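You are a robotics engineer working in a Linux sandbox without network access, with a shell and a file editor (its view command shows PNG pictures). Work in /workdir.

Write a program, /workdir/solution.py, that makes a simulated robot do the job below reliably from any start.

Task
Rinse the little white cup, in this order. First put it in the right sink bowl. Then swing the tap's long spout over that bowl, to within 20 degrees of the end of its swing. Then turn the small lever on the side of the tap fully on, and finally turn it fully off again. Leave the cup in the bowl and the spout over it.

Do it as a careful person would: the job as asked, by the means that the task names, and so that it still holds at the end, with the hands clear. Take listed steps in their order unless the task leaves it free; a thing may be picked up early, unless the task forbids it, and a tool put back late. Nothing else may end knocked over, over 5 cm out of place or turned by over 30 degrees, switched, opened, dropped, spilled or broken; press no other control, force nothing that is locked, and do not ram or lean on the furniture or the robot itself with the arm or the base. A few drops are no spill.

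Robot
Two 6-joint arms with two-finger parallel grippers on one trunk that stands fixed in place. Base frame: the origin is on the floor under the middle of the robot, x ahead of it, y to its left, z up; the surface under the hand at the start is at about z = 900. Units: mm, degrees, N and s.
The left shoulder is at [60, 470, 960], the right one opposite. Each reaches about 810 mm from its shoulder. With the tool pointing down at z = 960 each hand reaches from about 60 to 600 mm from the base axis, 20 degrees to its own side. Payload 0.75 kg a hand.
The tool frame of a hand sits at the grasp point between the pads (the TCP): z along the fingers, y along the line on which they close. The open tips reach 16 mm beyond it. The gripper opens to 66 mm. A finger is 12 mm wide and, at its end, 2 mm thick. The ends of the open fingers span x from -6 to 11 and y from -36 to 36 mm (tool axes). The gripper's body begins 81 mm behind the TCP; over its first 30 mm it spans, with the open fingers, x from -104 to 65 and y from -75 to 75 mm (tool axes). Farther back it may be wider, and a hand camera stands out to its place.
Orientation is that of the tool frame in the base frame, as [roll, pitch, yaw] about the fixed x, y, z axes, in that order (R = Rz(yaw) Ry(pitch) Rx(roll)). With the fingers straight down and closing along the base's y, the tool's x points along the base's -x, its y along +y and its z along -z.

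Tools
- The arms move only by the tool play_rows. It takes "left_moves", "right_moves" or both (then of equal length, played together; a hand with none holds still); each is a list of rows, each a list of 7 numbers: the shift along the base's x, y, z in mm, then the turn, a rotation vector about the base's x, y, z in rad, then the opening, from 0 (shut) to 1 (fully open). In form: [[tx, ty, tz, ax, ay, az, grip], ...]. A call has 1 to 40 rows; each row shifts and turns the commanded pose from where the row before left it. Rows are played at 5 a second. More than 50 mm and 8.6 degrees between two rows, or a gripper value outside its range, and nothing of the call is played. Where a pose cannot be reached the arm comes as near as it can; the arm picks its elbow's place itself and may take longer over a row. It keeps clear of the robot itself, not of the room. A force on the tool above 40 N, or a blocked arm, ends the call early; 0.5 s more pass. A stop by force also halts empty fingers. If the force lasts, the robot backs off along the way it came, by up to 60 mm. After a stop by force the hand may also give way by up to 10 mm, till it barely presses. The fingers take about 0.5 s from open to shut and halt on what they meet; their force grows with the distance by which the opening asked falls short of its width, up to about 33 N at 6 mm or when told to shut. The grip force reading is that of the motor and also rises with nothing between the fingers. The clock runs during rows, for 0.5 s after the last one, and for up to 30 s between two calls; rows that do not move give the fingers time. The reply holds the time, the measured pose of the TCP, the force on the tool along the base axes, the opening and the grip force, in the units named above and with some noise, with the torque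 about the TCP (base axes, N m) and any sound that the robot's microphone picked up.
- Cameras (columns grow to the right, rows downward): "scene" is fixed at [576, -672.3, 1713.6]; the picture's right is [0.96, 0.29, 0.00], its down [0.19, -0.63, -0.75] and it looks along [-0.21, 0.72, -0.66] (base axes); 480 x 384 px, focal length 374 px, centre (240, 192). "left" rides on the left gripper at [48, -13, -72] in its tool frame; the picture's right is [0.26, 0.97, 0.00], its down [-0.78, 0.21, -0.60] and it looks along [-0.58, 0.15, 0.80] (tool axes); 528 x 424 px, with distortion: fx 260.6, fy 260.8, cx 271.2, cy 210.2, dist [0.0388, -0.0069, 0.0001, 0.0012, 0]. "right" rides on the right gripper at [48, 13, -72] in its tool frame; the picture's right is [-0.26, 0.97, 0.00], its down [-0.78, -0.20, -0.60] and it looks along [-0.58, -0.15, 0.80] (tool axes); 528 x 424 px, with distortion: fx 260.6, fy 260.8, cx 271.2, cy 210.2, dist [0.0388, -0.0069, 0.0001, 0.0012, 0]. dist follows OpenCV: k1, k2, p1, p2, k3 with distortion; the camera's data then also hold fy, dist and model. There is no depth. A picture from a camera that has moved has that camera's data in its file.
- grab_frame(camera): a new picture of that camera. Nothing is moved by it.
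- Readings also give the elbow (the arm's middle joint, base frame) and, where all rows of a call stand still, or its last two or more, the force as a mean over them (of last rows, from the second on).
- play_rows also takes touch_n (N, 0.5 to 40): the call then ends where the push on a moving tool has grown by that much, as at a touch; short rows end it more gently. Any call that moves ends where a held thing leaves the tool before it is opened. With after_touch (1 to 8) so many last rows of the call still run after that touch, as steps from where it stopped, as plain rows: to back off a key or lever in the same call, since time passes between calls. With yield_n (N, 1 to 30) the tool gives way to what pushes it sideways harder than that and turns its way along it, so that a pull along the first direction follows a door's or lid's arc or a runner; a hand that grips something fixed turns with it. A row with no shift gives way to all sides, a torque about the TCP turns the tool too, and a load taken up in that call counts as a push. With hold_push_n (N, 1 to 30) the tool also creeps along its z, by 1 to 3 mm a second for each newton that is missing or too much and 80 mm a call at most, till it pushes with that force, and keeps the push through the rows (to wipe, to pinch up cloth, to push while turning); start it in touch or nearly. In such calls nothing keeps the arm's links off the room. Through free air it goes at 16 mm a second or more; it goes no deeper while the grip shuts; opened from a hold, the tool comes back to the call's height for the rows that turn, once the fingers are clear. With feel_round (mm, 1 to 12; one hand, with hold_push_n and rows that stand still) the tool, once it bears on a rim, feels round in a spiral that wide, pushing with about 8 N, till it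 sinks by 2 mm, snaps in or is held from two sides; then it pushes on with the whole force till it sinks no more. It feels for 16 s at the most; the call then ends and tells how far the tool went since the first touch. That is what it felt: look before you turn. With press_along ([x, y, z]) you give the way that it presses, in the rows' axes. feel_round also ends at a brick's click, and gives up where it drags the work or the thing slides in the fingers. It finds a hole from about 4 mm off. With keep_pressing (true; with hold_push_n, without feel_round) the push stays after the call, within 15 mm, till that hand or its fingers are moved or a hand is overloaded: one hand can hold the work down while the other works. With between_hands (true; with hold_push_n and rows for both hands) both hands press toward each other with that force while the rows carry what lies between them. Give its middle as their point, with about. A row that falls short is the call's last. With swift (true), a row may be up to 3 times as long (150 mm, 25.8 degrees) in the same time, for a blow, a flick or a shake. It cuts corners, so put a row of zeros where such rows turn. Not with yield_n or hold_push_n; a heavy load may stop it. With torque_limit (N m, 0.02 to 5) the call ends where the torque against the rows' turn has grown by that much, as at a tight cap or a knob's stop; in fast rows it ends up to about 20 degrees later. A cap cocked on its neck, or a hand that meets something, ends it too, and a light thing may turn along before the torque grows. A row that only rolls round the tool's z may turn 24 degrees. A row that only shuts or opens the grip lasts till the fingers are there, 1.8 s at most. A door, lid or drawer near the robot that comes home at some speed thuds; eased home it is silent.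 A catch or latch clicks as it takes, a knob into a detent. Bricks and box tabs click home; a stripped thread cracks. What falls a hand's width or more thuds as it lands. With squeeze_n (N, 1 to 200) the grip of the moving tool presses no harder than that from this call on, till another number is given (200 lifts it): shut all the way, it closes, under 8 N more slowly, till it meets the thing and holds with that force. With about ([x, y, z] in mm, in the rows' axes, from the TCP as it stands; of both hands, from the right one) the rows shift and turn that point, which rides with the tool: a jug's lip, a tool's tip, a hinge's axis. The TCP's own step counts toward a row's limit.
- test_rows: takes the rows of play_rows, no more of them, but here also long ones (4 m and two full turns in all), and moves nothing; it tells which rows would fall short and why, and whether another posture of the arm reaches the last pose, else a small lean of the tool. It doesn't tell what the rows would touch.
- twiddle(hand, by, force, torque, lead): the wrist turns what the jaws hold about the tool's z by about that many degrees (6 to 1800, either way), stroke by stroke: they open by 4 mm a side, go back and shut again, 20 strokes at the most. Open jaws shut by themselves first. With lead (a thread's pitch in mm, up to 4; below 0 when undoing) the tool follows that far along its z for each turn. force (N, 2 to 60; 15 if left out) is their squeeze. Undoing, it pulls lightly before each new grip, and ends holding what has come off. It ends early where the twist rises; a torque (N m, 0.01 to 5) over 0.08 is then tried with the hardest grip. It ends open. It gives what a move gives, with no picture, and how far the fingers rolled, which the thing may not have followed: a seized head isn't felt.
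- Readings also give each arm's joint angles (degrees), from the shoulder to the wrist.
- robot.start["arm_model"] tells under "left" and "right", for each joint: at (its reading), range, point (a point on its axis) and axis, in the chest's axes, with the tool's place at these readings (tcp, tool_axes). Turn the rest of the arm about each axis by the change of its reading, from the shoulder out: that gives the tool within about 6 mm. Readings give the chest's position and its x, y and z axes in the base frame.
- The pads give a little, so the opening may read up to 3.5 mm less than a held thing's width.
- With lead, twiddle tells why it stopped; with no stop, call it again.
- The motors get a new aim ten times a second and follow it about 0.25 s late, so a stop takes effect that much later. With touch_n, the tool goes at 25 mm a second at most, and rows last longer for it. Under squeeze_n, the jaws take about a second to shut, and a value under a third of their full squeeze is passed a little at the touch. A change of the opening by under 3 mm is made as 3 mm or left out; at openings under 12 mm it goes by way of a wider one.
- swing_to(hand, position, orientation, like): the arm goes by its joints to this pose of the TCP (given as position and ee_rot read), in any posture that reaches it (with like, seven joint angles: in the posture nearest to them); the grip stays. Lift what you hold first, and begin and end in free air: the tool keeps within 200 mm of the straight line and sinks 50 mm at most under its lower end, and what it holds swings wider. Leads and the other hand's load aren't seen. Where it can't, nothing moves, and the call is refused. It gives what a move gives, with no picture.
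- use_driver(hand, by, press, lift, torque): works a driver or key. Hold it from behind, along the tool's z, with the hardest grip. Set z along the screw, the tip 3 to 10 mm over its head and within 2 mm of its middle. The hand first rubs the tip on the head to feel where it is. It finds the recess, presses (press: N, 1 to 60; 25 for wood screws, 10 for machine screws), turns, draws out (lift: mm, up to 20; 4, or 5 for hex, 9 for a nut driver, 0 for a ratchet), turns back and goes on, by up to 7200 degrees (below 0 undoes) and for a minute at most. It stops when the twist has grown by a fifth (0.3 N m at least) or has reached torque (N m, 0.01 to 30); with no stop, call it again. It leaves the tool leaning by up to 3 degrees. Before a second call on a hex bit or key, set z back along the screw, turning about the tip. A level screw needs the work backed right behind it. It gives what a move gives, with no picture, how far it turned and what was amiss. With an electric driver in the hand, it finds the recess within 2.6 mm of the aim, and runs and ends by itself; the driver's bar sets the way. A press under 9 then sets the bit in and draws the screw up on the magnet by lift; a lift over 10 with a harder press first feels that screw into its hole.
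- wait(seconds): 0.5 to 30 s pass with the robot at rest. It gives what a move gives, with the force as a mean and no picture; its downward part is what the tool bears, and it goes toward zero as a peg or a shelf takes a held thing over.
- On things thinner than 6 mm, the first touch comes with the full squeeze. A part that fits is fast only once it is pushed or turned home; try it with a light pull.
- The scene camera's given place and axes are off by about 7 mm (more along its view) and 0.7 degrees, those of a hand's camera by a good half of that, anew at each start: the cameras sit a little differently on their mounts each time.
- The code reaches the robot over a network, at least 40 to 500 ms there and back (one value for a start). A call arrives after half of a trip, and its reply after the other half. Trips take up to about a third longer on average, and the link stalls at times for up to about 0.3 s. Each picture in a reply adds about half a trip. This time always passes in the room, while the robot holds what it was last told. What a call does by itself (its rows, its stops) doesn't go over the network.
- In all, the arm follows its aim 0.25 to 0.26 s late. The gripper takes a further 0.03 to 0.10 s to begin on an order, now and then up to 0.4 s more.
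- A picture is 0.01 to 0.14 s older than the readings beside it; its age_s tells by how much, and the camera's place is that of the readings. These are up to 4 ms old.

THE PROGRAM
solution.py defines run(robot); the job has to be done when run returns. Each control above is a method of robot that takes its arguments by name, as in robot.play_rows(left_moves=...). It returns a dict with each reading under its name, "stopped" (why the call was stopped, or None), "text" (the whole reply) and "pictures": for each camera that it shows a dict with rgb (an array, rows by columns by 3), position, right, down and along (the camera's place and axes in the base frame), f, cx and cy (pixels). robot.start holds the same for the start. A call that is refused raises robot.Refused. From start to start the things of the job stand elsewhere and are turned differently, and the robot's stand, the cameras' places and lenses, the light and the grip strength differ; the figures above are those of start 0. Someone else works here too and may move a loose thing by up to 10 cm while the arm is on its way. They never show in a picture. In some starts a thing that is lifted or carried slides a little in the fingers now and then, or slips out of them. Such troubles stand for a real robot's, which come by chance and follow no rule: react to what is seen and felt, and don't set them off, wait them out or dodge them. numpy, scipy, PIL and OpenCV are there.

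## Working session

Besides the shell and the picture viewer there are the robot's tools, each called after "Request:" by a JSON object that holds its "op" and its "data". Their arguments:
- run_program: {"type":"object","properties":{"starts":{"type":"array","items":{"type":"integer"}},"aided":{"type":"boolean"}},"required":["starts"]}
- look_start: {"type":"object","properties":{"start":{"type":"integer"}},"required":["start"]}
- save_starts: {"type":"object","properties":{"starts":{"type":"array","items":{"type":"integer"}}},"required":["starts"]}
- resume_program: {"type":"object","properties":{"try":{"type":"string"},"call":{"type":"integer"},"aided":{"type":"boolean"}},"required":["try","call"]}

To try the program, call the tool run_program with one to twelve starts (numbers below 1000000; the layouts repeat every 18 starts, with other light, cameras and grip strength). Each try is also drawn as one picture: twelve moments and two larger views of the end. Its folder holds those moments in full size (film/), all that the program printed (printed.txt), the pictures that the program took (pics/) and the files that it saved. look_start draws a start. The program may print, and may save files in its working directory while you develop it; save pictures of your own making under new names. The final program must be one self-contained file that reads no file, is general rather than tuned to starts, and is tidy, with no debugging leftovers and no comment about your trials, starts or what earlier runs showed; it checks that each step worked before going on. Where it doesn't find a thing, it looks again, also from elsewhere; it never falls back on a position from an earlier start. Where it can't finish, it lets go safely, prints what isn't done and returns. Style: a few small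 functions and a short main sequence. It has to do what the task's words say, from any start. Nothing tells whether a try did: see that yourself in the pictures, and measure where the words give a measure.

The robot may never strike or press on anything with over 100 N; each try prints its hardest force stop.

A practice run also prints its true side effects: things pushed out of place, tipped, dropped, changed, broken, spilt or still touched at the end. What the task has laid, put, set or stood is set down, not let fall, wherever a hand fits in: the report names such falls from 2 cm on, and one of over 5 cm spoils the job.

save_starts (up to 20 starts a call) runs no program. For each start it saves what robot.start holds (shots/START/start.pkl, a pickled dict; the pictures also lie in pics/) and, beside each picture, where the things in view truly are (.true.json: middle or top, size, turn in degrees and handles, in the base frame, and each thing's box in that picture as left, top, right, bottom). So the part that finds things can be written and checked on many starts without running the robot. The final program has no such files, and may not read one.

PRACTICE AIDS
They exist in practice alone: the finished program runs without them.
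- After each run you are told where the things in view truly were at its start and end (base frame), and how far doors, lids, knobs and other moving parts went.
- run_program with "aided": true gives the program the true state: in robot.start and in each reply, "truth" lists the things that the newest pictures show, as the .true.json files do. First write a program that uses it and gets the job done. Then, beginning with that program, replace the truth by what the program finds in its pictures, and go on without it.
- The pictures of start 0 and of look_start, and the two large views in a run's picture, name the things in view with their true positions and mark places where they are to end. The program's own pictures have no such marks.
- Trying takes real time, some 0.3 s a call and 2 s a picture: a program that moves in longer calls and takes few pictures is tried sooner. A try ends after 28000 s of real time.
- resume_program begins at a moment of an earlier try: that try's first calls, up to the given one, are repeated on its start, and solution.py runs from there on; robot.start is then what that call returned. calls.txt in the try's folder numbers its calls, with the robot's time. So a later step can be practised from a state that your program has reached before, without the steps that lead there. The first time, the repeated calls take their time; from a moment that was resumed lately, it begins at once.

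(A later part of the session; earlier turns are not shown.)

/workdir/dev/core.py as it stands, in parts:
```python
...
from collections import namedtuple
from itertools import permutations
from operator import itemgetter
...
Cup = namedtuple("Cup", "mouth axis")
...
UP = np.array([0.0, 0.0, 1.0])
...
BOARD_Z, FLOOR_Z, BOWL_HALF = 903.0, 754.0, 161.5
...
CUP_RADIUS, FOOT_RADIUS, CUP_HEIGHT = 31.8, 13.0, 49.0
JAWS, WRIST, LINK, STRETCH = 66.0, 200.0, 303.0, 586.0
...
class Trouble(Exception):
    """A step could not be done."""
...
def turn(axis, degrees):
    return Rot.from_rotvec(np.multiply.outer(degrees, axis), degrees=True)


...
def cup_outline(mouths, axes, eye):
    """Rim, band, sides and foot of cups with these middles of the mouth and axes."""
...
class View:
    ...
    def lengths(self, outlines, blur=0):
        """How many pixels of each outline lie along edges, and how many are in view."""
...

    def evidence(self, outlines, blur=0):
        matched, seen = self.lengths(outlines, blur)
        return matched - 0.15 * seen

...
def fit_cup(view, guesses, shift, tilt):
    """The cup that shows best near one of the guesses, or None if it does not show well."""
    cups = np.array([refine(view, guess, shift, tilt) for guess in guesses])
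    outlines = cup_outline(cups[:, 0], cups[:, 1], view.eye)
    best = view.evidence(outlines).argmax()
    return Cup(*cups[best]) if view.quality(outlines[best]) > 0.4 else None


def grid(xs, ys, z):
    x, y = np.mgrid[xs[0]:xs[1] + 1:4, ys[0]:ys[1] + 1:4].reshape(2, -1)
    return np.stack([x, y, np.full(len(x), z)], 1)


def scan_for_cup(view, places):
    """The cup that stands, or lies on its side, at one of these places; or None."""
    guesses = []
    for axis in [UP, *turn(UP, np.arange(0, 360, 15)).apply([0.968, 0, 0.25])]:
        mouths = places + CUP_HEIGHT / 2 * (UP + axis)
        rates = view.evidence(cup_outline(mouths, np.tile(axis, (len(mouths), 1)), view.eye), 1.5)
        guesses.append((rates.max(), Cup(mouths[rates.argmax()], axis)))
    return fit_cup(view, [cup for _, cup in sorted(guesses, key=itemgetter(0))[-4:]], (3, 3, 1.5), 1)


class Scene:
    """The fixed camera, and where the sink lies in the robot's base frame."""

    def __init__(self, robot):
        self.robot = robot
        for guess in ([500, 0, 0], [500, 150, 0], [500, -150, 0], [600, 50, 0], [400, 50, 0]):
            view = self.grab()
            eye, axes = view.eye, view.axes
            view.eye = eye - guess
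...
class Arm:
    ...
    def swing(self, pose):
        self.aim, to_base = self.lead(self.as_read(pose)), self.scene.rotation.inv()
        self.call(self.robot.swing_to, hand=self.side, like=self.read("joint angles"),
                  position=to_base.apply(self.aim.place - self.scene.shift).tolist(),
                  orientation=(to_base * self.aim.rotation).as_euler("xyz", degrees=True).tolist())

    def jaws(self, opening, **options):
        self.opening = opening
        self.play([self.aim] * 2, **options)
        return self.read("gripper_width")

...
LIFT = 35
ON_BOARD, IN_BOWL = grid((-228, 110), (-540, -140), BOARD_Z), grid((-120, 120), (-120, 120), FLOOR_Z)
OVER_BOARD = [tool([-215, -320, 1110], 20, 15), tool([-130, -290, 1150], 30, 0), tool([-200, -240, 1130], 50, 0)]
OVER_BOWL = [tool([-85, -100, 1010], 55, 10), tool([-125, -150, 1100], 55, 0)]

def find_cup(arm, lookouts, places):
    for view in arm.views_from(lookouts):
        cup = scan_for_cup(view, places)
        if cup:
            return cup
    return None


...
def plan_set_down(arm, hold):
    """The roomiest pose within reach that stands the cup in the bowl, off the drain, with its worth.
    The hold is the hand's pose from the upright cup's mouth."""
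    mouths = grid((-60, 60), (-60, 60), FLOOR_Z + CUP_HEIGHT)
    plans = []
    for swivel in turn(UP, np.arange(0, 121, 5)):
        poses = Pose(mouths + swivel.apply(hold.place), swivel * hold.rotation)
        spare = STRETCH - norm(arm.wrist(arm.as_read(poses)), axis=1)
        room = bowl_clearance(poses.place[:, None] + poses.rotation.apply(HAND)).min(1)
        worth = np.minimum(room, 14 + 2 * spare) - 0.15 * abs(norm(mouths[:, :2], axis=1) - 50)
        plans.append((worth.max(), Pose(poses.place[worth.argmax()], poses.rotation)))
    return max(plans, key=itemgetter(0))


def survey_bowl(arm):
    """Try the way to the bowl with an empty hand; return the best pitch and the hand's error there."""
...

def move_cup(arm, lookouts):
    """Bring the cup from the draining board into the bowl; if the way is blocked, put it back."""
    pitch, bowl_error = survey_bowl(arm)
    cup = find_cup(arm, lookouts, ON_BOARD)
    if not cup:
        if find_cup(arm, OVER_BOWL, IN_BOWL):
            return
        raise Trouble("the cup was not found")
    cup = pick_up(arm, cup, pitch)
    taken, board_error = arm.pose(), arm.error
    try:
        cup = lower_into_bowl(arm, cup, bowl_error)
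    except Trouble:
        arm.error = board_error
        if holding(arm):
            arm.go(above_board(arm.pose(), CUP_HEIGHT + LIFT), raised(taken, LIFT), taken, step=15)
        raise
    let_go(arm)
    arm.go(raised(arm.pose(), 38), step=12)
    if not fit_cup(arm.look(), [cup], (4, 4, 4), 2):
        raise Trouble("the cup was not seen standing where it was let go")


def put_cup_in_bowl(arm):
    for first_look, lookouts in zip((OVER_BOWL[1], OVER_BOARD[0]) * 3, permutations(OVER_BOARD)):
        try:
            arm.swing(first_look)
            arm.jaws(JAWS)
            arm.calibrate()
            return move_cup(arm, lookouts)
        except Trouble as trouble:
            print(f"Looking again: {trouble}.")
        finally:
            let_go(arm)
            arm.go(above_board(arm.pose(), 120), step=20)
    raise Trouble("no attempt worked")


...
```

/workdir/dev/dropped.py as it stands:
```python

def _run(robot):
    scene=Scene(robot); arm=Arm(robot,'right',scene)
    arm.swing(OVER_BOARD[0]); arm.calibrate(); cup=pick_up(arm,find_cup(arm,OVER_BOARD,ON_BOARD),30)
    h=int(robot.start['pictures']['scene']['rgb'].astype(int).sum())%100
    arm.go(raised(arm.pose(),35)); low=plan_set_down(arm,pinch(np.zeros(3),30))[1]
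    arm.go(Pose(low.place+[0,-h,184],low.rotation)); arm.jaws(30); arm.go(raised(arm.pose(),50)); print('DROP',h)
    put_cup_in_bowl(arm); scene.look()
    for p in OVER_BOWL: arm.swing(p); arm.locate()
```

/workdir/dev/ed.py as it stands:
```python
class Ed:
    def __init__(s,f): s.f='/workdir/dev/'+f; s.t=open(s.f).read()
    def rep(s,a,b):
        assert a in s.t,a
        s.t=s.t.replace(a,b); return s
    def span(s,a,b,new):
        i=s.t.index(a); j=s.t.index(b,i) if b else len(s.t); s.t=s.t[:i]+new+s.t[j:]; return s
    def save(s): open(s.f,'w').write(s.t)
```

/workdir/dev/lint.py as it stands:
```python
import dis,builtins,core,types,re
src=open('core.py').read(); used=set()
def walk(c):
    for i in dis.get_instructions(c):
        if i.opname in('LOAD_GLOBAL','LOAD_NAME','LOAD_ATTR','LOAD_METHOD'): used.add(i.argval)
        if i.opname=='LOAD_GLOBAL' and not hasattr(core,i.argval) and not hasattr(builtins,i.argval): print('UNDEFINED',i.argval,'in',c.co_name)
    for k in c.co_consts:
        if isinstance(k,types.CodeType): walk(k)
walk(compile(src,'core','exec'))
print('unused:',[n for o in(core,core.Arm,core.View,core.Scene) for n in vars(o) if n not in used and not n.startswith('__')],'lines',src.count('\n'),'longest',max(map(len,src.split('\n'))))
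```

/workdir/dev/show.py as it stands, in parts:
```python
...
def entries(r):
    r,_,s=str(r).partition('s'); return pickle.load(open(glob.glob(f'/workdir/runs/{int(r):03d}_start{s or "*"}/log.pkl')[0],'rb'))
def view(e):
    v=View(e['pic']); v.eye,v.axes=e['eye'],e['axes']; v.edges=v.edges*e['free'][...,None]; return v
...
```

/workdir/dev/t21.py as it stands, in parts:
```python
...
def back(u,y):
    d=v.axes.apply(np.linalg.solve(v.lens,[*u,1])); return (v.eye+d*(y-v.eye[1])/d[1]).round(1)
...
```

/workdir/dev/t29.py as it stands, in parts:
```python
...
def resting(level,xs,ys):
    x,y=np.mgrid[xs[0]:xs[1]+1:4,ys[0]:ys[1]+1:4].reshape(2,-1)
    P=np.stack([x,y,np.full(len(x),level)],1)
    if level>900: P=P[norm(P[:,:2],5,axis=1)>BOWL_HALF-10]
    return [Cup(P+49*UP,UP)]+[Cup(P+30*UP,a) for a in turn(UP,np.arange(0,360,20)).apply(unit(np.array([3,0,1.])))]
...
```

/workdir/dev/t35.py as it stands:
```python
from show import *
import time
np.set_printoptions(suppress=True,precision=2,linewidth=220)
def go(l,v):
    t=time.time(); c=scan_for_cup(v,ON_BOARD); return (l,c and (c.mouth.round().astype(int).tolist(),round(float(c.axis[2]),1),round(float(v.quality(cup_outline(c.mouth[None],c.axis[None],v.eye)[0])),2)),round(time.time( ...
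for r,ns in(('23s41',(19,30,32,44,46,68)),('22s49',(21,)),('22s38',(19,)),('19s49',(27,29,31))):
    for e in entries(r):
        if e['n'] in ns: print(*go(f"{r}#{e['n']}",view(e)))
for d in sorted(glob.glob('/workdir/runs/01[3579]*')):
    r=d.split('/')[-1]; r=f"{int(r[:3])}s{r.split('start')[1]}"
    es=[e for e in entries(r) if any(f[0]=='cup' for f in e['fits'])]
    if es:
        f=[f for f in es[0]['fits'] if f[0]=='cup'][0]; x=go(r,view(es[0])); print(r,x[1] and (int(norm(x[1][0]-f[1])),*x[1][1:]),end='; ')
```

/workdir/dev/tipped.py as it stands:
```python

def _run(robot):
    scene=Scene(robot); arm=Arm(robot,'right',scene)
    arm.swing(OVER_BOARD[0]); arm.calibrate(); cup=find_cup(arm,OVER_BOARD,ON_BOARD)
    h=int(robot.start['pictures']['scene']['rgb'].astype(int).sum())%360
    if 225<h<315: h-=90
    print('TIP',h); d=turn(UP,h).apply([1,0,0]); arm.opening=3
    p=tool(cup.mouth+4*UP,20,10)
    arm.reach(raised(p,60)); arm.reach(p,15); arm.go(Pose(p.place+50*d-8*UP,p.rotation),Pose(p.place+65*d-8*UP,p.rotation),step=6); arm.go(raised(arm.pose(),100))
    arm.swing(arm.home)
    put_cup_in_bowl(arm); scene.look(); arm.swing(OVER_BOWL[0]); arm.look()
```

```bash
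cd /workdir/dev && python - <<'EOF'
from ed import Ed
e=Ed('core.py')
e.rep('''    def evidence(self, outlines, blur=0):
        matched, seen = self.lengths(outlines, blur)
        return matched - 0.15 * seen''','''    def evidence(self, outlines, blur=0, chance=0.15):
        matched, seen = self.lengths(outlines, blur)
        return matched - chance * seen''')
e.rep('(len(mouths), 1)), view.eye), 1.5)','(len(mouths), 1)), view.eye), 0.8, 0.3)')
e.save()
EOF
cat >> t35.py <<'EOF'
print()
for r in('24s41','24s44'):
    for e in entries(r):
        if e['n'] in (33,50): print(r,scan_for_cup(view(e),IN_BOWL))
        if e['n'] in (27,29,31): print(r,'empty',scan_for_cup(view(e),ON_BOARD))
for s in (36,38,39,40,42,43,45,47): print(scan_for_cup(view(entries(f'19s{s}')[2]),IN_BOWL),end=' ')
EOF
python t35.py; cat core.py wrap.py > ../solution.py
```

```text
23s41#19 ([-6, -228, 934], 0.3, 0.5) 5
23s41#30 ([-6, -228, 933], 0.3, 0.48) 5
23s41#32 ([-44, -232, 952], 1.0, 0.4) 5
23s41#44 ([-3, -225, 934], 0.2, 0.49) 5
23s41#46 ([-6, -228, 933], 0.3, 0.5) 5
23s41#68 ([-44, -232, 952], 1.0, 0.42) 5
22s49#21 ([-105, -265, 933], 0.2, 0.48) 5
22s38#19 ([-159, -283, 933], 0.2, 0.43) 5
19s49#27 ([-77, -235, 934], 0.3, 0.54) 5
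19s49#29 ([-76, -235, 934], 0.2, 0.59) 5
19s49#31 ([-75, -234, 934], 0.2, 0.56) 5
13s20 (0, 1.0, 0.55); 13s21 (0, 1.0, 0.45); 13s22 (1, 1.0, 0.51); 13s23 (0, 1.0, 0.56); 13s24 (0, 1.0, 0.58); 13s25 (0, 1.0, 0.55); 17s27 (156, 0.3, 0.55); 17s28 (1, 1.0, 0.56); 17s31 (0, 1.0, 0.52); 17s32 (0, 1.0, 0.62); 17s33 (0, 1.0, 0.51); 17s34 (0, 1.0, 0.62); 17s35 (0, 1.0, 0.52); 17s37 (0, 1.0, 0.58); 19s36 (0, 1.0, 0.55); 19s38 (0, 1.0, 0.45); 19s39 (0, 1.0, 0.55); 19s40 (0, 1.0, 0.5); 19s41 (0, 1.0, 0.5); 19s42 (0, 1.0, 0.5); 19s43 (0, 1.0, 0.56); 19s44 (0, 1.0, 0.57); 19s45 (0, 1.0, 0.57); 19s46 (0, 1.0, 0.56); 19s47 (1, 1.0, 0.53); 19s49 (1, 1.0, 0.5); 
24s41 empty None
24s41 empty None
24s41 empty None
24s41 None
24s41 Cup(mouth=array([ 23.22,  82.86, 784.97]), axis=array([0.03, 0.97, 0.25]))
24s44 empty Cup(mouth=array([-135.43, -122.41,  933.96]), axis=array([-0.41,  0.88,  0.24]))
24s44 empty None
24s44 empty None
24s44 Cup(mouth=array([108.81, -55.67, 802.99]), axis=array([0., 0., 1.]))
Cup(mouth=array([-14.91, -19.71, 784.83]), axis=array([-0.84, -0.49,  0.25])) None None None None None None None 
```

```bash
cd /workdir/dev && python - <<'EOF'
from ed import Ed
e=Ed('core.py')
e.rep('''    def evidence(self, outlines, blur=0, chance=0.15):
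        matched, seen = self.lengths(outlines, blur)
        return matched - chance * seen''','''    def evidence(self, outlines, blur=0):
        matched, seen = self.lengths(outlines, blur)
        return matched - 0.15 * seen''')
e.span('def grid','class Scene','''def resting(level, xs, ys, axis=UP):
    """Cups with this axis that rest all over a stretch of a level surface."""
    x, y = np.mgrid[xs[0]:xs[1] + 1:4, ys[0]:ys[1] + 1:4].reshape(2, -1)
    mouths = np.stack([x, y, np.full(len(x), level)], 1) + CUP_HEIGHT / 2 * (UP + axis)
    return Cup(mouths, np.tile(axis, (len(x), 1)))


def scan_for_cup(view, candidates):
    """The cup that shows best among these groups of resting cups, or None."""
    guesses = []
    for mouths, axes in candidates:
        rates = view.evidence(cup_outline(mouths, axes, view.eye), 1.2)
        guesses.append((rates.max(), Cup(mouths[rates.argmax()], axes[0])))
    return fit_cup(view, [cup for _, cup in sorted(guesses, key=itemgetter(0))[-4:]], (3, 3, 1.5), 1)


''')
e.span('ON_BOARD, IN_BOWL =','OVER_BOARD =','''SIDEWAYS = turn(UP, np.arange(0, 360, 15)).apply([0.968, 0, 0.25])
STANDING = [resting(BOARD_Z, (-240, 110), (-540, -140))]
FALLEN = [resting(BOARD_Z, (-210, 30), (-440, -175), axis) for axis in SIDEWAYS]
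IN_BOWL = [resting(FLOOR_Z, (-120, 120), (-120, 120), axis) for axis in (UP, *SIDEWAYS)]
''')
e.rep('def find_cup(arm, lookouts, places):','def find_cup(arm, lookouts, candidates):').rep('scan_for_cup(view, places)','scan_for_cup(view, candidates)')
e.rep('grid((-60, 60), (-60, 60), FLOOR_Z + CUP_HEIGHT)','resting(FLOOR_Z, (-60, 60), (-60, 60)).mouth')
e.rep('def move_cup(arm, lookouts):','def move_cup(arm, lookouts, candidates):').rep('find_cup(arm, lookouts, ON_BOARD)','find_cup(arm, lookouts, candidates)').rep('return move_cup(arm, lookouts)','return move_cup(arm, lookouts, candidates)')
e.rep('    for first_look, lookouts in zip((OVER_BOWL[1], OVER_BOARD[0]) * 3, permutations(OVER_BOARD)):','''    ways = cycle([(OVER_BOWL[1], STANDING), (OVER_BOARD[0], STANDING + FALLEN)])
    for lookouts, (first_look, candidates) in zip(permutations(OVER_BOARD), ways):''')
e.rep('import permutations','import cycle, permutations')
e.save()
EOF
sed -i 's/ON_BOARD/STANDING+FALLEN/' t35.py; sed -i 's/ON_BOARD)/STANDING)/' tipped.py dropped.py; python lint.py; python t35.py; cat core.py wrap.py > ../solution.py
```

```text
unused: ['run'] lines 723 longest 119
23s41#19 ([-6, -227, 934], 0.2, 0.5) 3
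23s41#30 ([-5, -227, 933], 0.3, 0.48) 3
23s41#32 ([-44, -232, 952], 1.0, 0.4) 3
23s41#44 ([-4, -225, 934], 0.2, 0.5) 4
23s41#46 ([-7, -228, 934], 0.3, 0.5) 3
23s41#68 None 3
22s49#21 ([-106, -265, 933], 0.2, 0.48) 3
22s38#19 ([-159, -283, 933], 0.2, 0.43) 4
19s49#27 ([-77, -235, 934], 0.3, 0.55) 3
19s49#29 ([-77, -234, 935], 0.2, 0.59) 3
19s49#31 ([-75, -234, 934], 0.2, 0.56) 3
13s20 (0, 1.0, 0.55); 13s21 (1, 1.0, 0.45); 13s22 (1, 1.0, 0.51); 13s23 (0, 1.0, 0.56); 13s24 (0, 1.0, 0.58); 13s25 (0, 1.0, 0.55); 17s27 (1, 1.0, 0.4); 17s28 (1, 1.0, 0.56); 17s31 (0, 1.0, 0.52); 17s32 (0, 1.0, 0.62); 17s33 (0, 1.0, 0.51); 17s34 (0, 1.0, 0.62); 17s35 (0, 1.0, 0.52); 17s37 (0, 1.0, 0.58); 19s36 (0, 1.0, 0.55); 19s38 (0, 1.0, 0.45); 19s39 (0, 1.0, 0.55); 19s40 (0, 1.0, 0.5); 19s41 (0, 1.0, 0.5); 19s42 (0, 1.0, 0.5); 19s43 (0, 1.0, 0.56); 19s44 (0, 1.0, 0.57); 19s45 (0, 1.0, 0.57); 19s46 (0, 1.0, 0.56); 19s47 (1, 1.0, 0.53); 19s49 (0, 1.0, 0.49); 
24s41 empty None
24s41 empty None
24s41 empty None
24s41 None
24s41 None
24s44 empty None
24s44 empty None
24s44 empty None
24s44 Cup(mouth=array([108.81, -55.67, 802.99]), axis=array([0., 0., 1.]))
Cup(mouth=array([-14.91, -19.71, 784.83]), axis=array([-0.84, -0.49,  0.25])) None None None None None None None 
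```

```bash
cd /workdir/dev && python - <<'EOF'
from ed import Ed
e=Ed('core.py')
e.span('def move_cup','        raise Trouble("the cup was not found")','''def move_cup(arm, lookouts, widely):
    """Bring the cup from the draining board into the bowl; if the way is blocked, put it back.
    Searched for widely, it may also have fallen over or be in the bowl already."""
    pitch, bowl_error = survey_bowl(arm)
    cup = find_cup(arm, lookouts, STANDING + FALLEN if widely else STANDING)
    if not cup:
        if widely and find_cup(arm, OVER_BOWL, IN_BOWL):
            return
''')
e.span('    ways = cycle','            arm.jaws(JAWS)','''    for lookouts, widely in zip(permutations(OVER_BOARD), cycle([False, True])):
        try:
            arm.swing(OVER_BOARD[0] if widely else OVER_BOWL[1])
''')
e.rep('return move_cup(arm, lookouts, candidates)','return move_cup(arm, lookouts, widely)')
e.save()
EOF
python lint.py; cat core.py wrap.py > ../solution.py
```

```text
unused: ['run'] lines 723 longest 119
```

Request:
{"op": "run_program", "data": {"starts": [67,85,51,55,48,50,52,53]}}

```text
start 67: the program ran to its end; ended at 139 s after 88 calls; force stops 0; side effects: none; picture: runs/025_start67/film.png
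truly, at the start (base frame, mm): kahawa cup middle [488.0, -137.0, 927.0], turned -125.0 degrees; sink right top [540.0, 105.0, 754.0], turned -90.0 degrees; sink swivel spout middle [680.0, 291.0, 1136.0], turned to -10.0 degrees (shut -50.0, open 50.0); sink tap lever middle [745.0, 231.0, 969.0], turned to 0.0 degrees (shut 0.0, open 50.0); microwave door middle [429.0, -545.0, 1021.0], turned to 0.0 degrees (shut 0.0, open 100.0); microwave power middle [281.0, -671.0, 1040.0], turned to 100.0 degrees (shut 0.0, open 100.0); microwave timer middle [281.0, -671.0, 965.0], turned to 0.0 degrees (shut 0.0, open 180.0); microwave middle [507.0, -673.0, 1017.0], turned -134.0 degrees; tea glass middle [577.0, -230.0, 943.0], turned -90.0 degrees; sandwich maker plug middle [290.0, 833.0, 921.0], turned 142.0 degrees
truly, at the end (base frame, mm): kahawa cup middle [582.0, -113.0, 927.0], turned -128.0 degrees; sink right top [540.0, 105.0, 754.0], turned -90.0 degrees; sink swivel spout middle [680.0, 291.0, 1136.0], turned to -10.0 degrees (shut -50.0, open 50.0); sink tap lever middle [745.0, 231.0, 969.0], turned to 0.0 degrees (shut 0.0, open 50.0); microwave door middle [429.0, -545.0, 1021.0], turned to 0.0 degrees (shut 0.0, open 100.0); microwave power middle [281.0, -671.0, 1040.0], turned to 100.0 degrees (shut 0.0, open 100.0); microwave timer middle [281.0, -671.0, 965.0], turned to 0.0 degrees (shut 0.0, open 180.0); microwave middle [507.0, -673.0, 1017.0], turned -134.0 degrees; sandwich maker plug middle [290.0, 833.0, 921.0], turned 142.0 degrees; tea glass middle [577.0, -230.0, 943.0], turned -90.0 degrees
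truly, parts that move: sink swivel spout turns from -50 (shut) to 50 (open) degrees: -10 at the start, -10 to -10 on the way, -10 at the end; sink tap lever turns from 0 (shut) to 50 (open) degrees: 0 at the start, 0 to 0 on the way, 0 at the end; microwave door turns from 0 (shut) to 100 (open) degrees: 0 at the start, 0 to 0 on the way, 0 at the end; microwave power turns from 0 (shut) to 100 (open) degrees: 100 at the start, 100 to 100 on the way, 100 at the end; microwave timer turns from 0 (shut) to 180 (open) degrees: 0 at the start, 0 to 0 on the way, 0 at the end

start 85: the program ran to its end; ended at 164 s after 96 calls; force stops 0; side effects: none; picture: runs/025_start85/film.png
truly, at the start (base frame, mm): kahawa cup middle [488.0, -137.0, 927.0], turned -125.0 degrees; sink right top [540.0, 105.0, 754.0], turned -90.0 degrees; sink swivel spout middle [680.0, 291.0, 1136.0], turned to -10.0 degrees (shut -50.0, open 50.0); sink tap lever middle [745.0, 231.0, 969.0], turned to 0.0 degrees (shut 0.0, open 50.0); microwave door middle [429.0, -545.0, 1021.0], turned to 0.0 degrees (shut 0.0, open 100.0); microwave power middle [281.0, -671.0, 1040.0], turned to 100.0 degrees (shut 0.0, open 100.0); microwave timer middle [281.0, -671.0, 965.0], turned to 0.0 degrees (shut 0.0, open 180.0); microwave middle [507.0, -673.0, 1017.0], turned -134.0 degrees; sandwich maker socket switch middle [150.0, 684.0, 891.0], turned to 40.0 degrees (shut 0.0, open 40.0); tea glass middle [577.0, -230.0, 943.0], turned -90.0 degrees; sandwich maker plug middle [290.0, 833.0, 921.0], turned 142.0 degrees
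truly, at the end (base frame, mm): kahawa cup middle [541.0, 55.0, 778.0], turned -62.0 degrees; sink right top [540.0, 105.0, 754.0], turned -90.0 degrees; sink swivel spout middle [700.0, 233.0, 1136.0], turned to 46.1 degrees (shut -50.0, open 50.0); sink tap lever middle [745.0, 231.0, 969.0], turned to -0.0 degrees (shut 0.0, open 50.0); microwave door middle [429.0, -545.0, 1021.0], turned to 0.0 degrees (shut 0.0, open 100.0); microwave power middle [281.0, -671.0, 1040.0], turned to 100.0 degrees (shut 0.0, open 100.0); microwave timer middle [281.0, -671.0, 965.0], turned to 0.0 degrees (shut 0.0, open 180.0); microwave middle [507.0, -673.0, 1017.0], turned -134.0 degrees; tea glass middle [577.0, -230.0, 943.0], turned -90.0 degrees
truly, parts that move: sink swivel spout turns from -50 (shut) to 50 (open) degrees: -10 at the start, -10 to 46.1 on the way, 46.1 at the end; sink tap lever turns from 0 (shut) to 50 (open) degrees: 0 at the start, 0 to 50 on the way, -0 at the end; microwave door turns from 0 (shut) to 100 (open) degrees: 0 at the start, 0 to 0 on the way, 0 at the end; microwave power turns from 0 (shut) to 100 (open) degrees: 100 at the start, 100 to 100 on the way, 100 at the end; microwave timer turns from 0 (shut) to 180 (open) degrees: 0 at the start, 0 to 0 on the way, 0 at the end; sandwich maker socket switch turns from 0 (shut) to 40 (open) degrees: 40 at the start, 40 to 40 on the way, 40 at the end; right sink cupboard door turns from 0 (shut) to 95 (open) degrees: 0 at the start, 0 to 0 on the way, 0 at the end

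start 51: the program ran to its end; ended at 137 s after 95 calls; force stops 0; side effects: none; picture: runs/025_start51/film.png
truly, at the start (base frame, mm): kahawa cup middle [521.0, -256.0, 927.0], turned -71.0 degrees; sink right top [540.0, 55.0, 754.0], turned -90.0 degrees; sink swivel spout middle [680.0, 241.0, 1136.0], turned to -10.0 degrees (shut -50.0, open 50.0); sink tap lever middle [745.0, 181.0, 969.0], turned to 0.0 degrees (shut 0.0, open 50.0); microwave door middle [429.0, -595.0, 1021.0], turned to 0.0 degrees (shut 0.0, open 100.0); tea glass middle [390.0, -344.0, 943.0], turned -90.0 degrees; microwave power middle [281.0, -721.0, 1040.0], turned to 100.0 degrees (shut 0.0, open 100.0); microwave timer middle [281.0, -721.0, 965.0], turned to 0.0 degrees (shut 0.0, open 180.0); microwave middle [507.0, -723.0, 1017.0], turned -134.0 degrees; sandwich maker plug middle [290.0, 783.0, 921.0], turned 142.0 degrees; flask stopper middle [578.0, 815.0, 1142.0], turned -30.0 degrees; white plate middle [738.0, -375.0, 1168.0], turned 0.0 degrees
truly, at the end (base frame, mm): kahawa cup middle [554.0, 10.0, 778.0], turned -25.0 degrees; sink right top [540.0, 55.0, 754.0], turned -90.0 degrees; sink swivel spout middle [702.0, 181.0, 1136.0], turned to 48.8 degrees (shut -50.0, open 50.0); sink tap lever middle [745.0, 181.0, 969.0], turned to -0.0 degrees (shut 0.0, open 50.0); microwave door middle [429.0, -595.0, 1021.0], turned to 0.0 degrees (shut 0.0, open 100.0); tea glass middle [390.0, -344.0, 943.0], turned -90.0 degrees; microwave timer middle [281.0, -721.0, 965.0], turned to 0.0 degrees (shut 0.0, open 180.0); microwave middle [507.0, -723.0, 1017.0], turned -134.0 degrees; sandwich maker plug middle [290.0, 783.0,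 921.0], turned 142.0 degrees; flask stopper middle [578.0, 815.0, 1142.0], turned -30.0 degrees; white plate middle [738.0, -375.0, 1168.0], turned 0.0 degrees
truly, parts that move: sink swivel spout turns from -50 (shut) to 50 (open) degrees: -10 at the start, -10 to 48.8 on the way, 48.8 at the end; sink tap lever turns from 0 (shut) to 50 (open) degrees: 0 at the start, 0 to 50 on the way, -0 at the end; microwave door turns from 0 (shut) to 100 (open) degrees: 0 at the start, 0 to 0 on the way, 0 at the end; microwave power turns from 0 (shut) to 100 (open) degrees: 100 at the start, 100 to 100 on the way, 100 at the end; microwave timer turns from 0 (shut) to 180 (open) degrees: 0 at the start, 0 to 0 on the way, 0 at the end; right sink cupboard door turns from 0 (shut) to 95 (open) degrees: 0 at the start, 0 to 0 on the way, 0 at the end

start 55: the program ran to its end; ended at 172 s after 100 calls; force stops 0; side effects: none; picture: runs/025_start55/film.png
truly, at the start (base frame, mm): kahawa cup middle [372.0, -159.0, 927.0], turned -75.0 degrees; sink right top [540.0, 55.0, 754.0], turned -90.0 degrees; sink swivel spout middle [680.0, 241.0, 1136.0], turned to -10.0 degrees (shut -50.0, open 50.0); sink tap lever middle [745.0, 181.0, 969.0], turned to 0.0 degrees (shut 0.0, open 50.0); microwave door middle [429.0, -595.0, 1021.0], turned to 0.0 degrees (shut 0.0, open 100.0); tea glass middle [390.0, -312.0, 943.0], turned -90.0 degrees; microwave timer middle [281.0, -721.0, 965.0], turned to 0.0 degrees (shut 0.0, open 180.0); microwave middle [507.0, -723.0, 1017.0], turned -134.0 degrees; sandwich maker plug middle [290.0, 783.0, 921.0], turned 142.0 degrees; flask stopper middle [578.0, 815.0, 1142.0], turned -30.0 degrees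; white plate middle [738.0, -375.0, 1168.0], turned 0.0 degrees
truly, at the end (base frame, mm): kahawa cup middle [555.0, 23.0, 778.0], turned -7.0 degrees; sink right top [540.0, 55.0, 754.0], turned -90.0 degrees; sink swivel spout middle [701.0, 181.0, 1136.0], turned to 47.6 degrees (shut -50.0, open 50.0); sink tap lever middle [745.0, 181.0, 969.0], turned to -0.0 degrees (shut 0.0, open 50.0); microwave door middle [429.0, -595.0, 1021.0], turned to 0.0 degrees (shut 0.0, open 100.0); tea glass middle [390.0, -312.0, 943.0], turned -90.0 degrees; microwave timer middle [281.0, -721.0, 965.0], turned to 0.0 degrees (shut 0.0, open 180.0); microwave middle [507.0, -723.0, 1017.0], turned -134.0 degrees; sandwich maker plug middle [290.0, 783.0, 921.0], turned 142.0 degrees; white plate middle [738.0, -375.0, 1168.0], turned 0.0 degrees; flask stopper middle [578.0, 815.0, 1142.0], turned -30.0 degrees
truly, parts that move: sink swivel spout turns from -50 (shut) to 50 (open) degrees: -10 at the start, -10 to 47.6 on the way, 47.6 at the end; sink tap lever turns from 0 (shut) to 50 (open) degrees: 0 at the start, 0 to 50 on the way, -0 at the end; microwave door turns from 0 (shut) to 100 (open) degrees: 0 at the start, 0 to 0 on the way, 0 at the end; microwave timer turns from 0 (shut) to 180 (open) degrees: 0 at the start, 0 to 0 on the way, 0 at the end; right sink cupboard door turns from 0 (shut) to 95 (open) degrees: 0 at the start, 0 to 0 on the way, 0 at the end

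start 48: the program ran to its end; ended at 176 s after 93 calls; force stops 0; side effects: none; picture: runs/025_start48/film.png
truly, at the start (base frame, mm): kahawa cup middle [394.0, -178.0, 927.0], turned 5.0 degrees; sink right top [490.0, 55.0, 754.0], turned -90.0 degrees; sink swivel spout middle [630.0, 241.0, 1136.0], turned to -10.0 degrees (shut -50.0, open 50.0); sink tap lever middle [695.0, 181.0, 969.0], turned to 0.0 degrees (shut 0.0, open 50.0); microwave door middle [379.0, -595.0, 1021.0], turned to 0.0 degrees (shut 0.0, open 100.0); tea glass middle [434.0, -280.0, 943.0], turned -90.0 degrees; microwave timer middle [231.0, -721.0, 965.0], turned to 0.0 degrees (shut 0.0, open 180.0); microwave middle [457.0, -723.0, 1017.0], turned -134.0 degrees; sandwich maker plug middle [240.0, 783.0, 921.0], turned 142.0 degrees; white plate middle [688.0, -375.0, 1168.0], turned 0.0 degrees; white plate middle [688.0, -341.0, 1168.0], turned 0.0 degrees; flask stopper middle [528.0, 815.0, 1142.0], turned -30.0 degrees; white plate middle [688.0, -307.0, 1168.0], turned 0.0 degrees; white plate middle [688.0, -273.0, 1168.0], turned 0.0 degrees; dish rack middle [686.0, -290.0, 1054.0], turned -90.0 degrees; vacuum flask middle [543.0, 806.0, 1011.0], turned -30.0 degrees
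truly, at the end (base frame, mm): kahawa cup middle [518.0, 16.0, 778.0], turned 60.0 degrees; sink right top [490.0, 55.0, 754.0], turned -90.0 degrees; sink swivel spout middle [653.0, 180.0, 1136.0], turned to 50.0 degrees (shut -50.0, open 50.0); sink tap lever middle [695.0, 181.0, 969.0], turned to -0.0 degrees (shut 0.0, open 50.0); microwave door middle [379.0, -595.0, 1021.0], turned to 0.0 degrees (shut 0.0, open 100.0); tea glass middle [434.0, -280.0, 943.0], turned -90.0 degrees; microwave timer middle [231.0, -721.0, 965.0], turned to 0.0 degrees (shut 0.0, open 180.0); sandwich maker plug middle [240.0, 783.0, 921.0], turned 142.0 degrees; microwave middle [457.0, -723.0, 1017.0], turned -134.0 degrees; white plate middle [688.0, -375.0, 1168.0], turned 0.0 degrees; white plate middle [688.0, -341.0, 1168.0], turned 0.0 degrees; flask stopper middle [528.0, 815.0, 1142.0], turned -30.0 degrees; white plate middle [688.0, -307.0, 1168.0], turned 0.0 degrees; white plate middle [688.0, -273.0, 1168.0], turned 0.0 degrees; dish rack middle [686.0, -290.0, 1054.0], turned -90.0 degrees; vacuum flask middle [543.0, 806.0, 1011.0], turned -30.0 degrees
truly, parts that move: sink swivel spout turns from -50 (shut) to 50 (open) degrees: -10 at the start, -10 to 50 on the way, 50 at the end; sink tap lever turns from 0 (shut) to 50 (open) degrees: 0 at the start, 0 to 50 on the way, -0 at the end; microwave door turns from 0 (shut) to 100 (open) degrees: 0 at the start, 0 to 0 on the way, 0 at the end; microwave timer turns from 0 (shut) to 180 (open) degrees: 0 at the start, 0 to 0 on the way, 0 at the end

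start 50: the program ran to its end; ended at 151 s after 95 calls; force stops 0; side effects: none; picture: runs/025_start50/film.png
truly, at the start (base frame, mm): kahawa cup middle [322.0, -242.0, 927.0], turned -173.0 degrees; sink right top [490.0, 55.0, 754.0], turned -90.0 degrees; sink swivel spout middle [630.0, 241.0, 1136.0], turned to -10.0 degrees (shut -50.0, open 50.0); sink tap lever middle [695.0, 181.0, 969.0], turned to 0.0 degrees (shut 0.0, open 50.0); microwave door middle [379.0, -595.0, 1021.0], turned to 0.0 degrees (shut 0.0, open 100.0); tea glass middle [405.0, -280.0, 943.0], turned -90.0 degrees; microwave middle [457.0, -723.0, 1017.0], turned -134.0 degrees; sandwich maker plug middle [240.0, 783.0, 921.0], turned 142.0 degrees; white plate middle [688.0, -375.0, 1168.0], turned 0.0 degrees; white plate middle [688.0, -341.0, 1168.0], turned 0.0 degrees; flask stopper middle [528.0, 815.0, 1142.0], turned -30.0 degrees; white plate middle [688.0, -307.0, 1168.0], turned 0.0 degrees; white plate middle [688.0, -273.0, 1168.0], turned 0.0 degrees; dish rack middle [686.0, -290.0, 1054.0], turned -90.0 degrees; vacuum flask middle [543.0, 806.0, 1011.0], turned -30.0 degrees
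truly, at the end (base frame, mm): kahawa cup middle [513.0, 17.0, 778.0], turned -117.0 degrees; sink swivel spout middle [650.0, 182.0, 1136.0], turned to 46.9 degrees (shut -50.0, open 50.0); sink tap lever middle [695.0, 181.0, 969.0], turned to -0.0 degrees (shut 0.0, open 50.0); microwave door middle [379.0, -595.0, 1021.0], turned to 0.0 degrees (shut 0.0, open 100.0); tea glass middle [405.0, -280.0, 943.0], turned -90.0 degrees; microwave middle [457.0, -723.0, 1017.0], turned -134.0 degrees; sandwich maker plug middle [240.0, 783.0, 921.0], turned 142.0 degrees; white plate middle [688.0, -375.0, 1168.0], turned 0.0 degrees; white plate middle [688.0, -341.0, 1168.0], turned 0.0 degrees; flask stopper middle [528.0, 815.0, 1142.0], turned -30.0 degrees; white plate middle [688.0, -307.0, 1168.0], turned 0.0 degrees; white plate middle [688.0, -273.0, 1168.0], turned 0.0 degrees; dish rack middle [686.0, -290.0, 1054.0], turned -90.0 degrees; vacuum flask middle [543.0, 806.0, 1011.0], turned -30.0 degrees; white plate middle [688.0, -239.0, 1168.0], turned 0.0 degrees
truly, parts that move: sink swivel spout turns from -50 (shut) to 50 (open) degrees: -10 at the start, -10 to 46.9 on the way, 46.9 at the end; sink tap lever turns from 0 (shut) to 50 (open) degrees: 0 at the start, 0 to 49 on the way, -0 at the end; microwave door turns from 0 (shut) to 100 (open) degrees: 0 at the start, 0 to 0 on the way, 0 at the end

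start 52: the program ran to its end; ended at 202 s after 110 calls; force stops 0; side effects: none; picture: runs/025_start52/film.png
truly, at the start (base frame, mm): kahawa cup middle [423.0, -296.0, 927.0], turned 123.0 degrees; sink right top [490.0, 55.0, 754.0], turned -90.0 degrees; sink swivel spout middle [630.0, 241.0, 1136.0], turned to -10.0 degrees (shut -50.0, open 50.0); sink tap lever middle [695.0, 181.0, 969.0], turned to 0.0 degrees (shut 0.0, open 50.0); microwave door middle [379.0, -595.0, 1021.0], turned to 0.0 degrees (shut 0.0, open 100.0); tea glass middle [340.0, -401.0, 943.0], turned -90.0 degrees; microwave timer middle [231.0, -721.0, 965.0], turned to 0.0 degrees (shut 0.0, open 180.0); microwave middle [457.0, -723.0, 1017.0], turned -134.0 degrees; sandwich maker plug middle [240.0, 783.0, 921.0], turned 142.0 degrees; white plate middle [688.0, -375.0, 1168.0], turned 0.0 degrees; white plate middle [688.0, -341.0, 1168.0], turned 0.0 degrees; flask stopper middle [528.0, 815.0, 1142.0], turned -30.0 degrees; white plate middle [688.0, -307.0, 1168.0], turned 0.0 degrees; white plate middle [688.0, -273.0, 1168.0], turned 0.0 degrees; dish rack middle [686.0, -290.0, 1054.0], turned -90.0 degrees; vacuum flask middle [543.0, 806.0, 1011.0], turned -30.0 degrees
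truly, at the end (base frame, mm): kahawa cup middle [510.0, 18.0, 778.0], turned 178.0 degrees; sink swivel spout middle [650.0, 182.0, 1136.0], turned to 47.3 degrees (shut -50.0, open 50.0); sink tap lever middle [695.0, 181.0, 969.0], turned to -0.0 degrees (shut 0.0, open 50.0); microwave door middle [379.0, -595.0, 1021.0], turned to 0.0 degrees (shut 0.0, open 100.0); tea glass middle [340.0, -401.0, 943.0], turned -90.0 degrees; microwave middle [457.0, -723.0, 1017.0], turned -134.0 degrees; white plate middle [688.0, -375.0, 1168.0], turned 0.0 degrees; sandwich maker plug middle [240.0, 783.0, 921.0], turned 142.0 degrees; white plate middle [688.0, -341.0, 1168.0], turned 0.0 degrees; flask stopper middle [528.0, 815.0, 1142.0], turned -30.0 degrees; white plate middle [688.0, -307.0, 1168.0], turned 0.0 degrees; white plate middle [688.0, -273.0, 1168.0], turned 0.0 degrees; dish rack middle [686.0, -290.0, 1054.0], turned -90.0 degrees; vacuum flask middle [543.0, 806.0, 1011.0], turned -30.0 degrees; white plate middle [688.0, -239.0, 1168.0], turned 0.0 degrees; sink plug middle [695.0, 530.0, 916.0], turned -90.0 degrees
truly, parts that move: sink swivel spout turns from -50 (shut) to 50 (open) degrees: -10 at the start, -10 to 47.3 on the way, 47.3 at the end; sink tap lever turns from 0 (shut) to 50 (open) degrees: 0 at the start, 0 to 50 on the way, -0 at the end; microwave door turns from 0 (shut) to 100 (open) degrees: 0 at the start, 0 to 0 on the way, 0 at the end; microwave timer turns from 0 (shut) to 180 (open) degrees: 0 at the start, 0 to 0 on the way, 0 at the end

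start 53: the program ran to its end; ended at 163 s after 94 calls; force stops 0; side effects: none; picture: runs/025_start53/film.png
truly, at the start (base frame, mm): kahawa cup middle [416.0, -187.0, 927.0], turned 160.0 degrees; sink right top [490.0, 55.0, 754.0], turned -90.0 degrees; sink swivel spout middle [630.0, 241.0, 1136.0], turned to -10.0 degrees (shut -50.0, open 50.0); sink tap lever middle [695.0, 181.0, 969.0], turned to 0.0 degrees (shut 0.0, open 50.0); microwave door middle [379.0, -595.0, 1021.0], turned to 0.0 degrees (shut 0.0, open 100.0); microwave power middle [231.0, -721.0, 1040.0], turned to 100.0 degrees (shut 0.0, open 100.0); tea glass middle [373.0, -280.0, 943.0], turned -90.0 degrees; microwave timer middle [231.0, -721.0, 965.0], turned to 0.0 degrees (shut 0.0, open 180.0); microwave middle [457.0, -723.0, 1017.0], turned -134.0 degrees; sandwich maker plug middle [240.0, 783.0, 921.0], turned 142.0 degrees; white plate middle [688.0, -375.0, 1168.0], turned 0.0 degrees; white plate middle [688.0, -341.0, 1168.0], turned 0.0 degrees; white plate middle [688.0, -307.0, 1168.0], turned 0.0 degrees; white plate middle [688.0, -273.0, 1168.0], turned 0.0 degrees; dish rack middle [686.0, -290.0, 1054.0], turned -90.0 degrees; vacuum flask middle [543.0, 806.0, 1011.0], turned -30.0 degrees
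truly, at the end (base frame, mm): kahawa cup middle [522.0, 39.0, 778.0], turned -137.0 degrees; sink right top [490.0, 55.0, 754.0], turned -90.0 degrees; sink swivel spout middle [649.0, 183.0, 1136.0], turned to 46.1 degrees (shut -50.0, open 50.0); sink tap lever middle [695.0, 181.0, 969.0], turned to -0.0 degrees (shut 0.0, open 50.0); microwave door middle [379.0, -595.0, 1021.0], turned to 0.0 degrees (shut 0.0, open 100.0); microwave power middle [231.0, -721.0, 1040.0], turned to 100.0 degrees (shut 0.0, open 100.0); tea glass middle [373.0, -280.0, 943.0], turned -90.0 degrees; microwave timer middle [231.0, -721.0, 965.0], turned to 0.0 degrees (shut 0.0, open 180.0); microwave middle [457.0, -723.0, 1017.0], turned -134.0 degrees; white plate middle [688.0, -375.0, 1168.0], turned 0.0 degrees; white plate middle [688.0, -341.0, 1168.0], turned 0.0 degrees; white plate middle [688.0, -307.0, 1168.0], turned 0.0 degrees; white plate middle [688.0, -273.0, 1168.0], turned 0.0 degrees; dish rack middle [686.0, -290.0, 1054.0], turned -90.0 degrees
truly, parts that move: sink swivel spout turns from -50 (shut) to 50 (open) degrees: -10 at the start, -10 to 46.1 on the way, 46.1 at the end; sink tap lever turns from 0 (shut) to 50 (open) degrees: 0 at the start, 0 to 49.9 on the way, -0 at the end; microwave door turns from 0 (shut) to 100 (open) degrees: 0 at the start, 0 to 0 on the way, 0 at the end; microwave power turns from 0 (shut) to 100 (open) degrees: 100 at the start, 100 to 100 on the way, 100 at the end; microwave timer turns from 0 (shut) to 180 (open) degrees: 0 at the start, 0 to 0 on the way, 0 at the end
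```

```bash
cd /workdir/dev && ./q 25; for s in 67 85 51 55 48 50 52 53; do ./p 25 $s | grep '^cup.*held' | sed -n '2,4p' | sed 's/.*held//' | paste -sd' '; done
```

```text
== 025_start48 r[ 6.8 0.8 -5.5] l[ 4.9 -3.5 -1.7] pitch 30
 loc 59 59 58 63 67 69 60 61 65 65 56 55 65 65 59 54 64 65 | cup 55 67 59 55 59 64 64 54
  S-9.5 (15 29 46) S50.0 (19 21 30) L0.5 (51) L50.0 (50) L50.0 (50) L1.0 (49) S50.0 (21 26 49)
== 025_start50 r[-2.9 -2.5 2.5] l[ 3.5 0.6 -3.6] pitch 30
 loc 58 57 48 60 67 68 58 58 68 70 56 59 63 67 53 53 64 68 | cup 59 64 64 55 59 62 56 50
  S-6.5 (12 14 32) S47.0 (13 21 49) L0.0 (47) L49.5 (46) L49.5 (45) L0.5 (40) S47.0 (14 17 37)
== 025_start51 r[-0.5 -1.3 0. ] l[ 5.8 -2.2 -3.8] pitch 35
 loc 61 62 60 63 65 64 61 61 66 67 61 55 64 65 60 54 67 66 | cup 49 66 56 61 64 66 56 50
  S-11.0 (11 27 53) S48.5 (16 29 60) L0.0 (37) L50.0 (52) L50.0 (45) L0.0 (46) S48.0 (18 25 58)
== 025_start52 r[ 3.8 3. -3.6] l[-0.7 2. -1.4] pitch 30
 loc 61 58 54 61 66 71 64 63 73 73 58 57 71 55 55 72 72 56 53 73 73 | cup 54 67 62 57 59 63 61 53
  S-7.0 (14 20 32) S47.5 (17 20 55) L0.5 (50) L48.0 (44) L50.0 (44) L50.0 (44) L0.0 (49) S50.0 (20 26 64)
== 025_start53 r[-2.9 -0.8 2.2] l[ 5.6 -1.5 -0.4] pitch 35
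 loc 58 57 59 62 67 64 58 57 64 65 56 56 62 63 57 54 63 63 | cup 57 64 55 59 63 66 56 50
  S-8.0 (12 24 54) S46.0 (18 22 34) L0.0 (45) L50.0 (45) L50.0 (42) L0.5 (38) S46.0 (25 30)
== 025_start55 r[ 1.6 -1.3 1.6] l[ 4.5 -2. -6.7] pitch 35
 loc 57 54 57 63 70 62 61 60 69 68 58 55 66 67 60 53 68 67 | cup 54 63 62 53 57 60 56 48
  S-9.0 (23 24 43) S47.5 (25 39) L0.0 (47) L50.0 (46) L50.0 (48) L0.0 (38) S47.5 (23 29 68)
== 025_start67 r[ 7.2 -1.2 -5.9] r[ 7.1 -1. -6.3] r[ 7.2 -1.3 -5.9] r[ 7.2 -1.3 -6. ] r[ 7.3 -1.4 -5.9] r[ 7.2 -0.7 -6.2] pitch 40 pitch 40 pitch 40 pitch 40 pitch 40 pitch 40
 loc 54 51 56 57 52 58 55 52 51 60 52 50 55 53 54 57 51 54 | cup 47 61 n16 42 63 48 51 63 50 n18 50 n21
 
    Looking again: the cup was no longer where it had been seen.
    Looking again: the right hand did not get to its place.
    Looking again: the right hand did not get to its place.
    Looking again: the right hand did not get to its place.
    Looking again: the cup was no longer where it had been seen.
    Looking again: the cup was no longer where it had been seen.
    Not done: the cup, the spout and the lever; no attempt worked.
== 025_start85 r[ 3.1 -0.3 2.9] l[-0.7 -0.7 5.3] pitch 40
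 loc 59 57 63 65 71 66 61 61 65 65 58 53 63 64 59 52 63 64 | cup 53 60 63 56 57 65 60 53
  S-10.0 (20 18 38) S45.5 (24 23 43) L0.5 (55) L50.0 (46) L50.0 (49) L0.5 (48) S45.5 (23 25 31)

 [-1 -30 -5][-0.66 -0.23 -0.71]  [-1 -23 -8][-0.59 -0.18 -0.79]  [-1 -23 -8][-0.58 -0.2 -0.79]
 [1 -30 -5][-0.58 -0.21 -0.79]  [1 -23 -6][-0.57 -0.17 -0.8]  [1 -24 -6][-0.56 -0.2 -0.81]
 [1 -30 -6][-0.56 -0.22 -0.8]  [-1 -24 -8][-0.52 -0.15 -0.84]  [0 -24 -7][-0.5 -0.17 -0.85]
 [3 -30 -4][-0.51 -0.24 -0.82]  [1 -24 -6][-0.52 -0.17 -0.84]  [1 -24 -6][-0.52 -0.18 -0.84]
 [2 -27 -5][-0.51 -0.17 -0.85]  [1 -25 -4][-0.52 -0.17 -0.84]  [1 -25 -5][-0.51 -0.18 -0.84]
 [2 -28 -5][-0.51 -0.19 -0.84]  [0 -24 -5][-0.51 -0.18 -0.84]  [1 -26 -3][-0.45 -0.28 -0.85]
 [1 -29 -6][-0.58 -0.23 -0.78]  [0 -23 -9][-0.55 -0.19 -0.82]  [2 -24 -7][-0.46 -0.27 -0.84]
```

```bash
cd /workdir/dev && W=120 ./p 25 67 | grep -v -E '^locate|^mount|^pitch' | sed -n '5,42p;60,64p'; python show.py 25s67:$(./p 25 67 | grep -E '^cup' | awk '{print substr($2,2)}' | sed -n '4p;5p;10p' | paste -sd,)
```

```text
 #6 r t10 [-31 -53 986] e[-1 -2 -7] s587 F14 w66 g0 J[-12 52 -2] 
 #8 r t14 [-214 -318 1107] e[1 2 -3] s462 F15 w66 g0 J[-10 81 31] 
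cup #9 ([-50 -242 952] [0.01 -0.01 1.]) q 0.47 
 #10 r t18 [-102 -201 1037] e[-4 1 -1] s527 F21 w40 g0 J[-44 74 64] 
 #11 r t19 [-98 -201 1038] e[-3 1 -1] s528 F20 w40 g0 J[-45 74 64] 
cup #12 ([-56 -235 961] [0.04 -0.03 1.]) q 0.61 
 #13 r t21 [-58 -206 987] e[-2 0 -3] s527 F20 w40 g0 J[-45 67 65] 
 #14 r t22 [-56 -205 990] e[-1 0 -3] s529 F20 w40 g0 J[-45 67 65] 
cup #15 NONE near [-56 -235 961] q 0.16 
Looking again: the cup was no longer where it had been seen.
 #16 r t24 [-55 -203 1016] e[1 1 -7] s541 F9 w40 g0 J[-44 71 61] 
 #17 r t25 [-213 -318 1108] e[2 2 -2] s466 F15 w40 g0 J[-12 82 32] 
 #18 r t26 [-214 -319 1107] e[1 1 -3] s466 F15 w66 g0 J[-12 82 32] 
 #21 r t32 [-38 -54 988] e[0 -3 -5] s586 F29 w66 g0 J[-8 51 -10] 
 #23 r t35 [-214 -318 1108] e[1 2 -2] s466 F16 w66 g0 J[-10 82 30] 
cup #24 ([41 -219 953] [0.01 -0. 1.]) q 0.42 
 #25 r t42 [-12 -183 1037] e[-1 -1 -2] s585 F31 w40 g0 J[-41 78 51] 
 #26 r t43 [-11 -182 1038] e[0 0 -2] s586 F32 w40 g0 J[-41 78 51] 
 #27 r t44 [-11 -182 1038] e[0 0 -3] s586 F29 w40 g0 J[-41 78 51] 
cup #28 ([40 -212 960] [0.03 -0.03 1.]) q 0.63 
 #29 r t46 [31 -193 987] e[0 0 -3] s588 F30 w40 g0 J[-41 73 50] 
 #30 r t47 [32 -193 984] e[1 0 -8] s587 F14 w40 g0 J[-41 72 51] 
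 #31 r t49 [29 -193 983] e[0 0 -13] s587 F6 w40 g0 J[-41 72 50] 
Looking again: the right hand did not get to its place.
 #32 r t50 [22 -202 1016] e[2 1 -7] s587 F10 w40 g0 J[-40 76 48] 
 #33 r t51 [-160 -198 1093] e[3 1 -7] s596 F8 w40 g0 J[-4 112 -4] 
 #34 r t53 [-162 -198 1095] e[2 1 -5] s596 F19 w66 g0 J[-4 112 -4] 
 #37 r t57 [-32 -47 987] e[-1 -4 -6] s586 F7 w66 g0 J[-8 51 -9] 
 #39 r t60 [-131 -290 1144] e[2 3 -6] s587 F9 w66 g0 J[-3 115 10] 
cup #40 ([47 -215 951] [0.01 -0. 1.]) q 0.48 
 #41 r t65 [-10 -184 1034] e[-1 1 -3] s588 F29 w40 g0 J[-40 80 50] 
 #42 r t66 [-8 -184 1036] e[0 1 -3] s588 F14 w40 g0 J[-40 80 50] 
 #43 r t67 [-8 -184 1036] e[0 1 -5] s588 F20 w40 g0 J[-40 80 50] 
Looking again: the right hand did not get to its place.
 #44 r t68 [-9 -185 1027] e[0 0 -9] s586 F36 w40 g0 J[-40 80 51] 
 #45 r t70 [-213 -318 1108] e[2 2 -2] s467 F15 w40 g0 J[-10 83 32] 
 #46 r t71 [-214 -319 1107] e[1 1 -3] s466 F15 w66 g0 J[-10 83 32] 
 #49 r t76 [-37 -50 989] e[0 -1 -4] s587 F31 w66 g0 J[-8 51 -10] 
 #70 r t111 [-166 -94 1043] e[1 1 1] s588 F14 w40 g0 J[-44 92 64] 
 #71 r t112 [-165 -94 1039] e[0 1 -1] s587 F10 w40 g0 J[-44 92 65] 
cup #72 NONE near [-115 -132 954] q 0.18 
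Looking again: the cup was no longer where it had been seen.
 #73 r t114 [-166 -94 1038] e[-1 1 -1] s587 F25 w40 g0 J[-44 92 65] 
```

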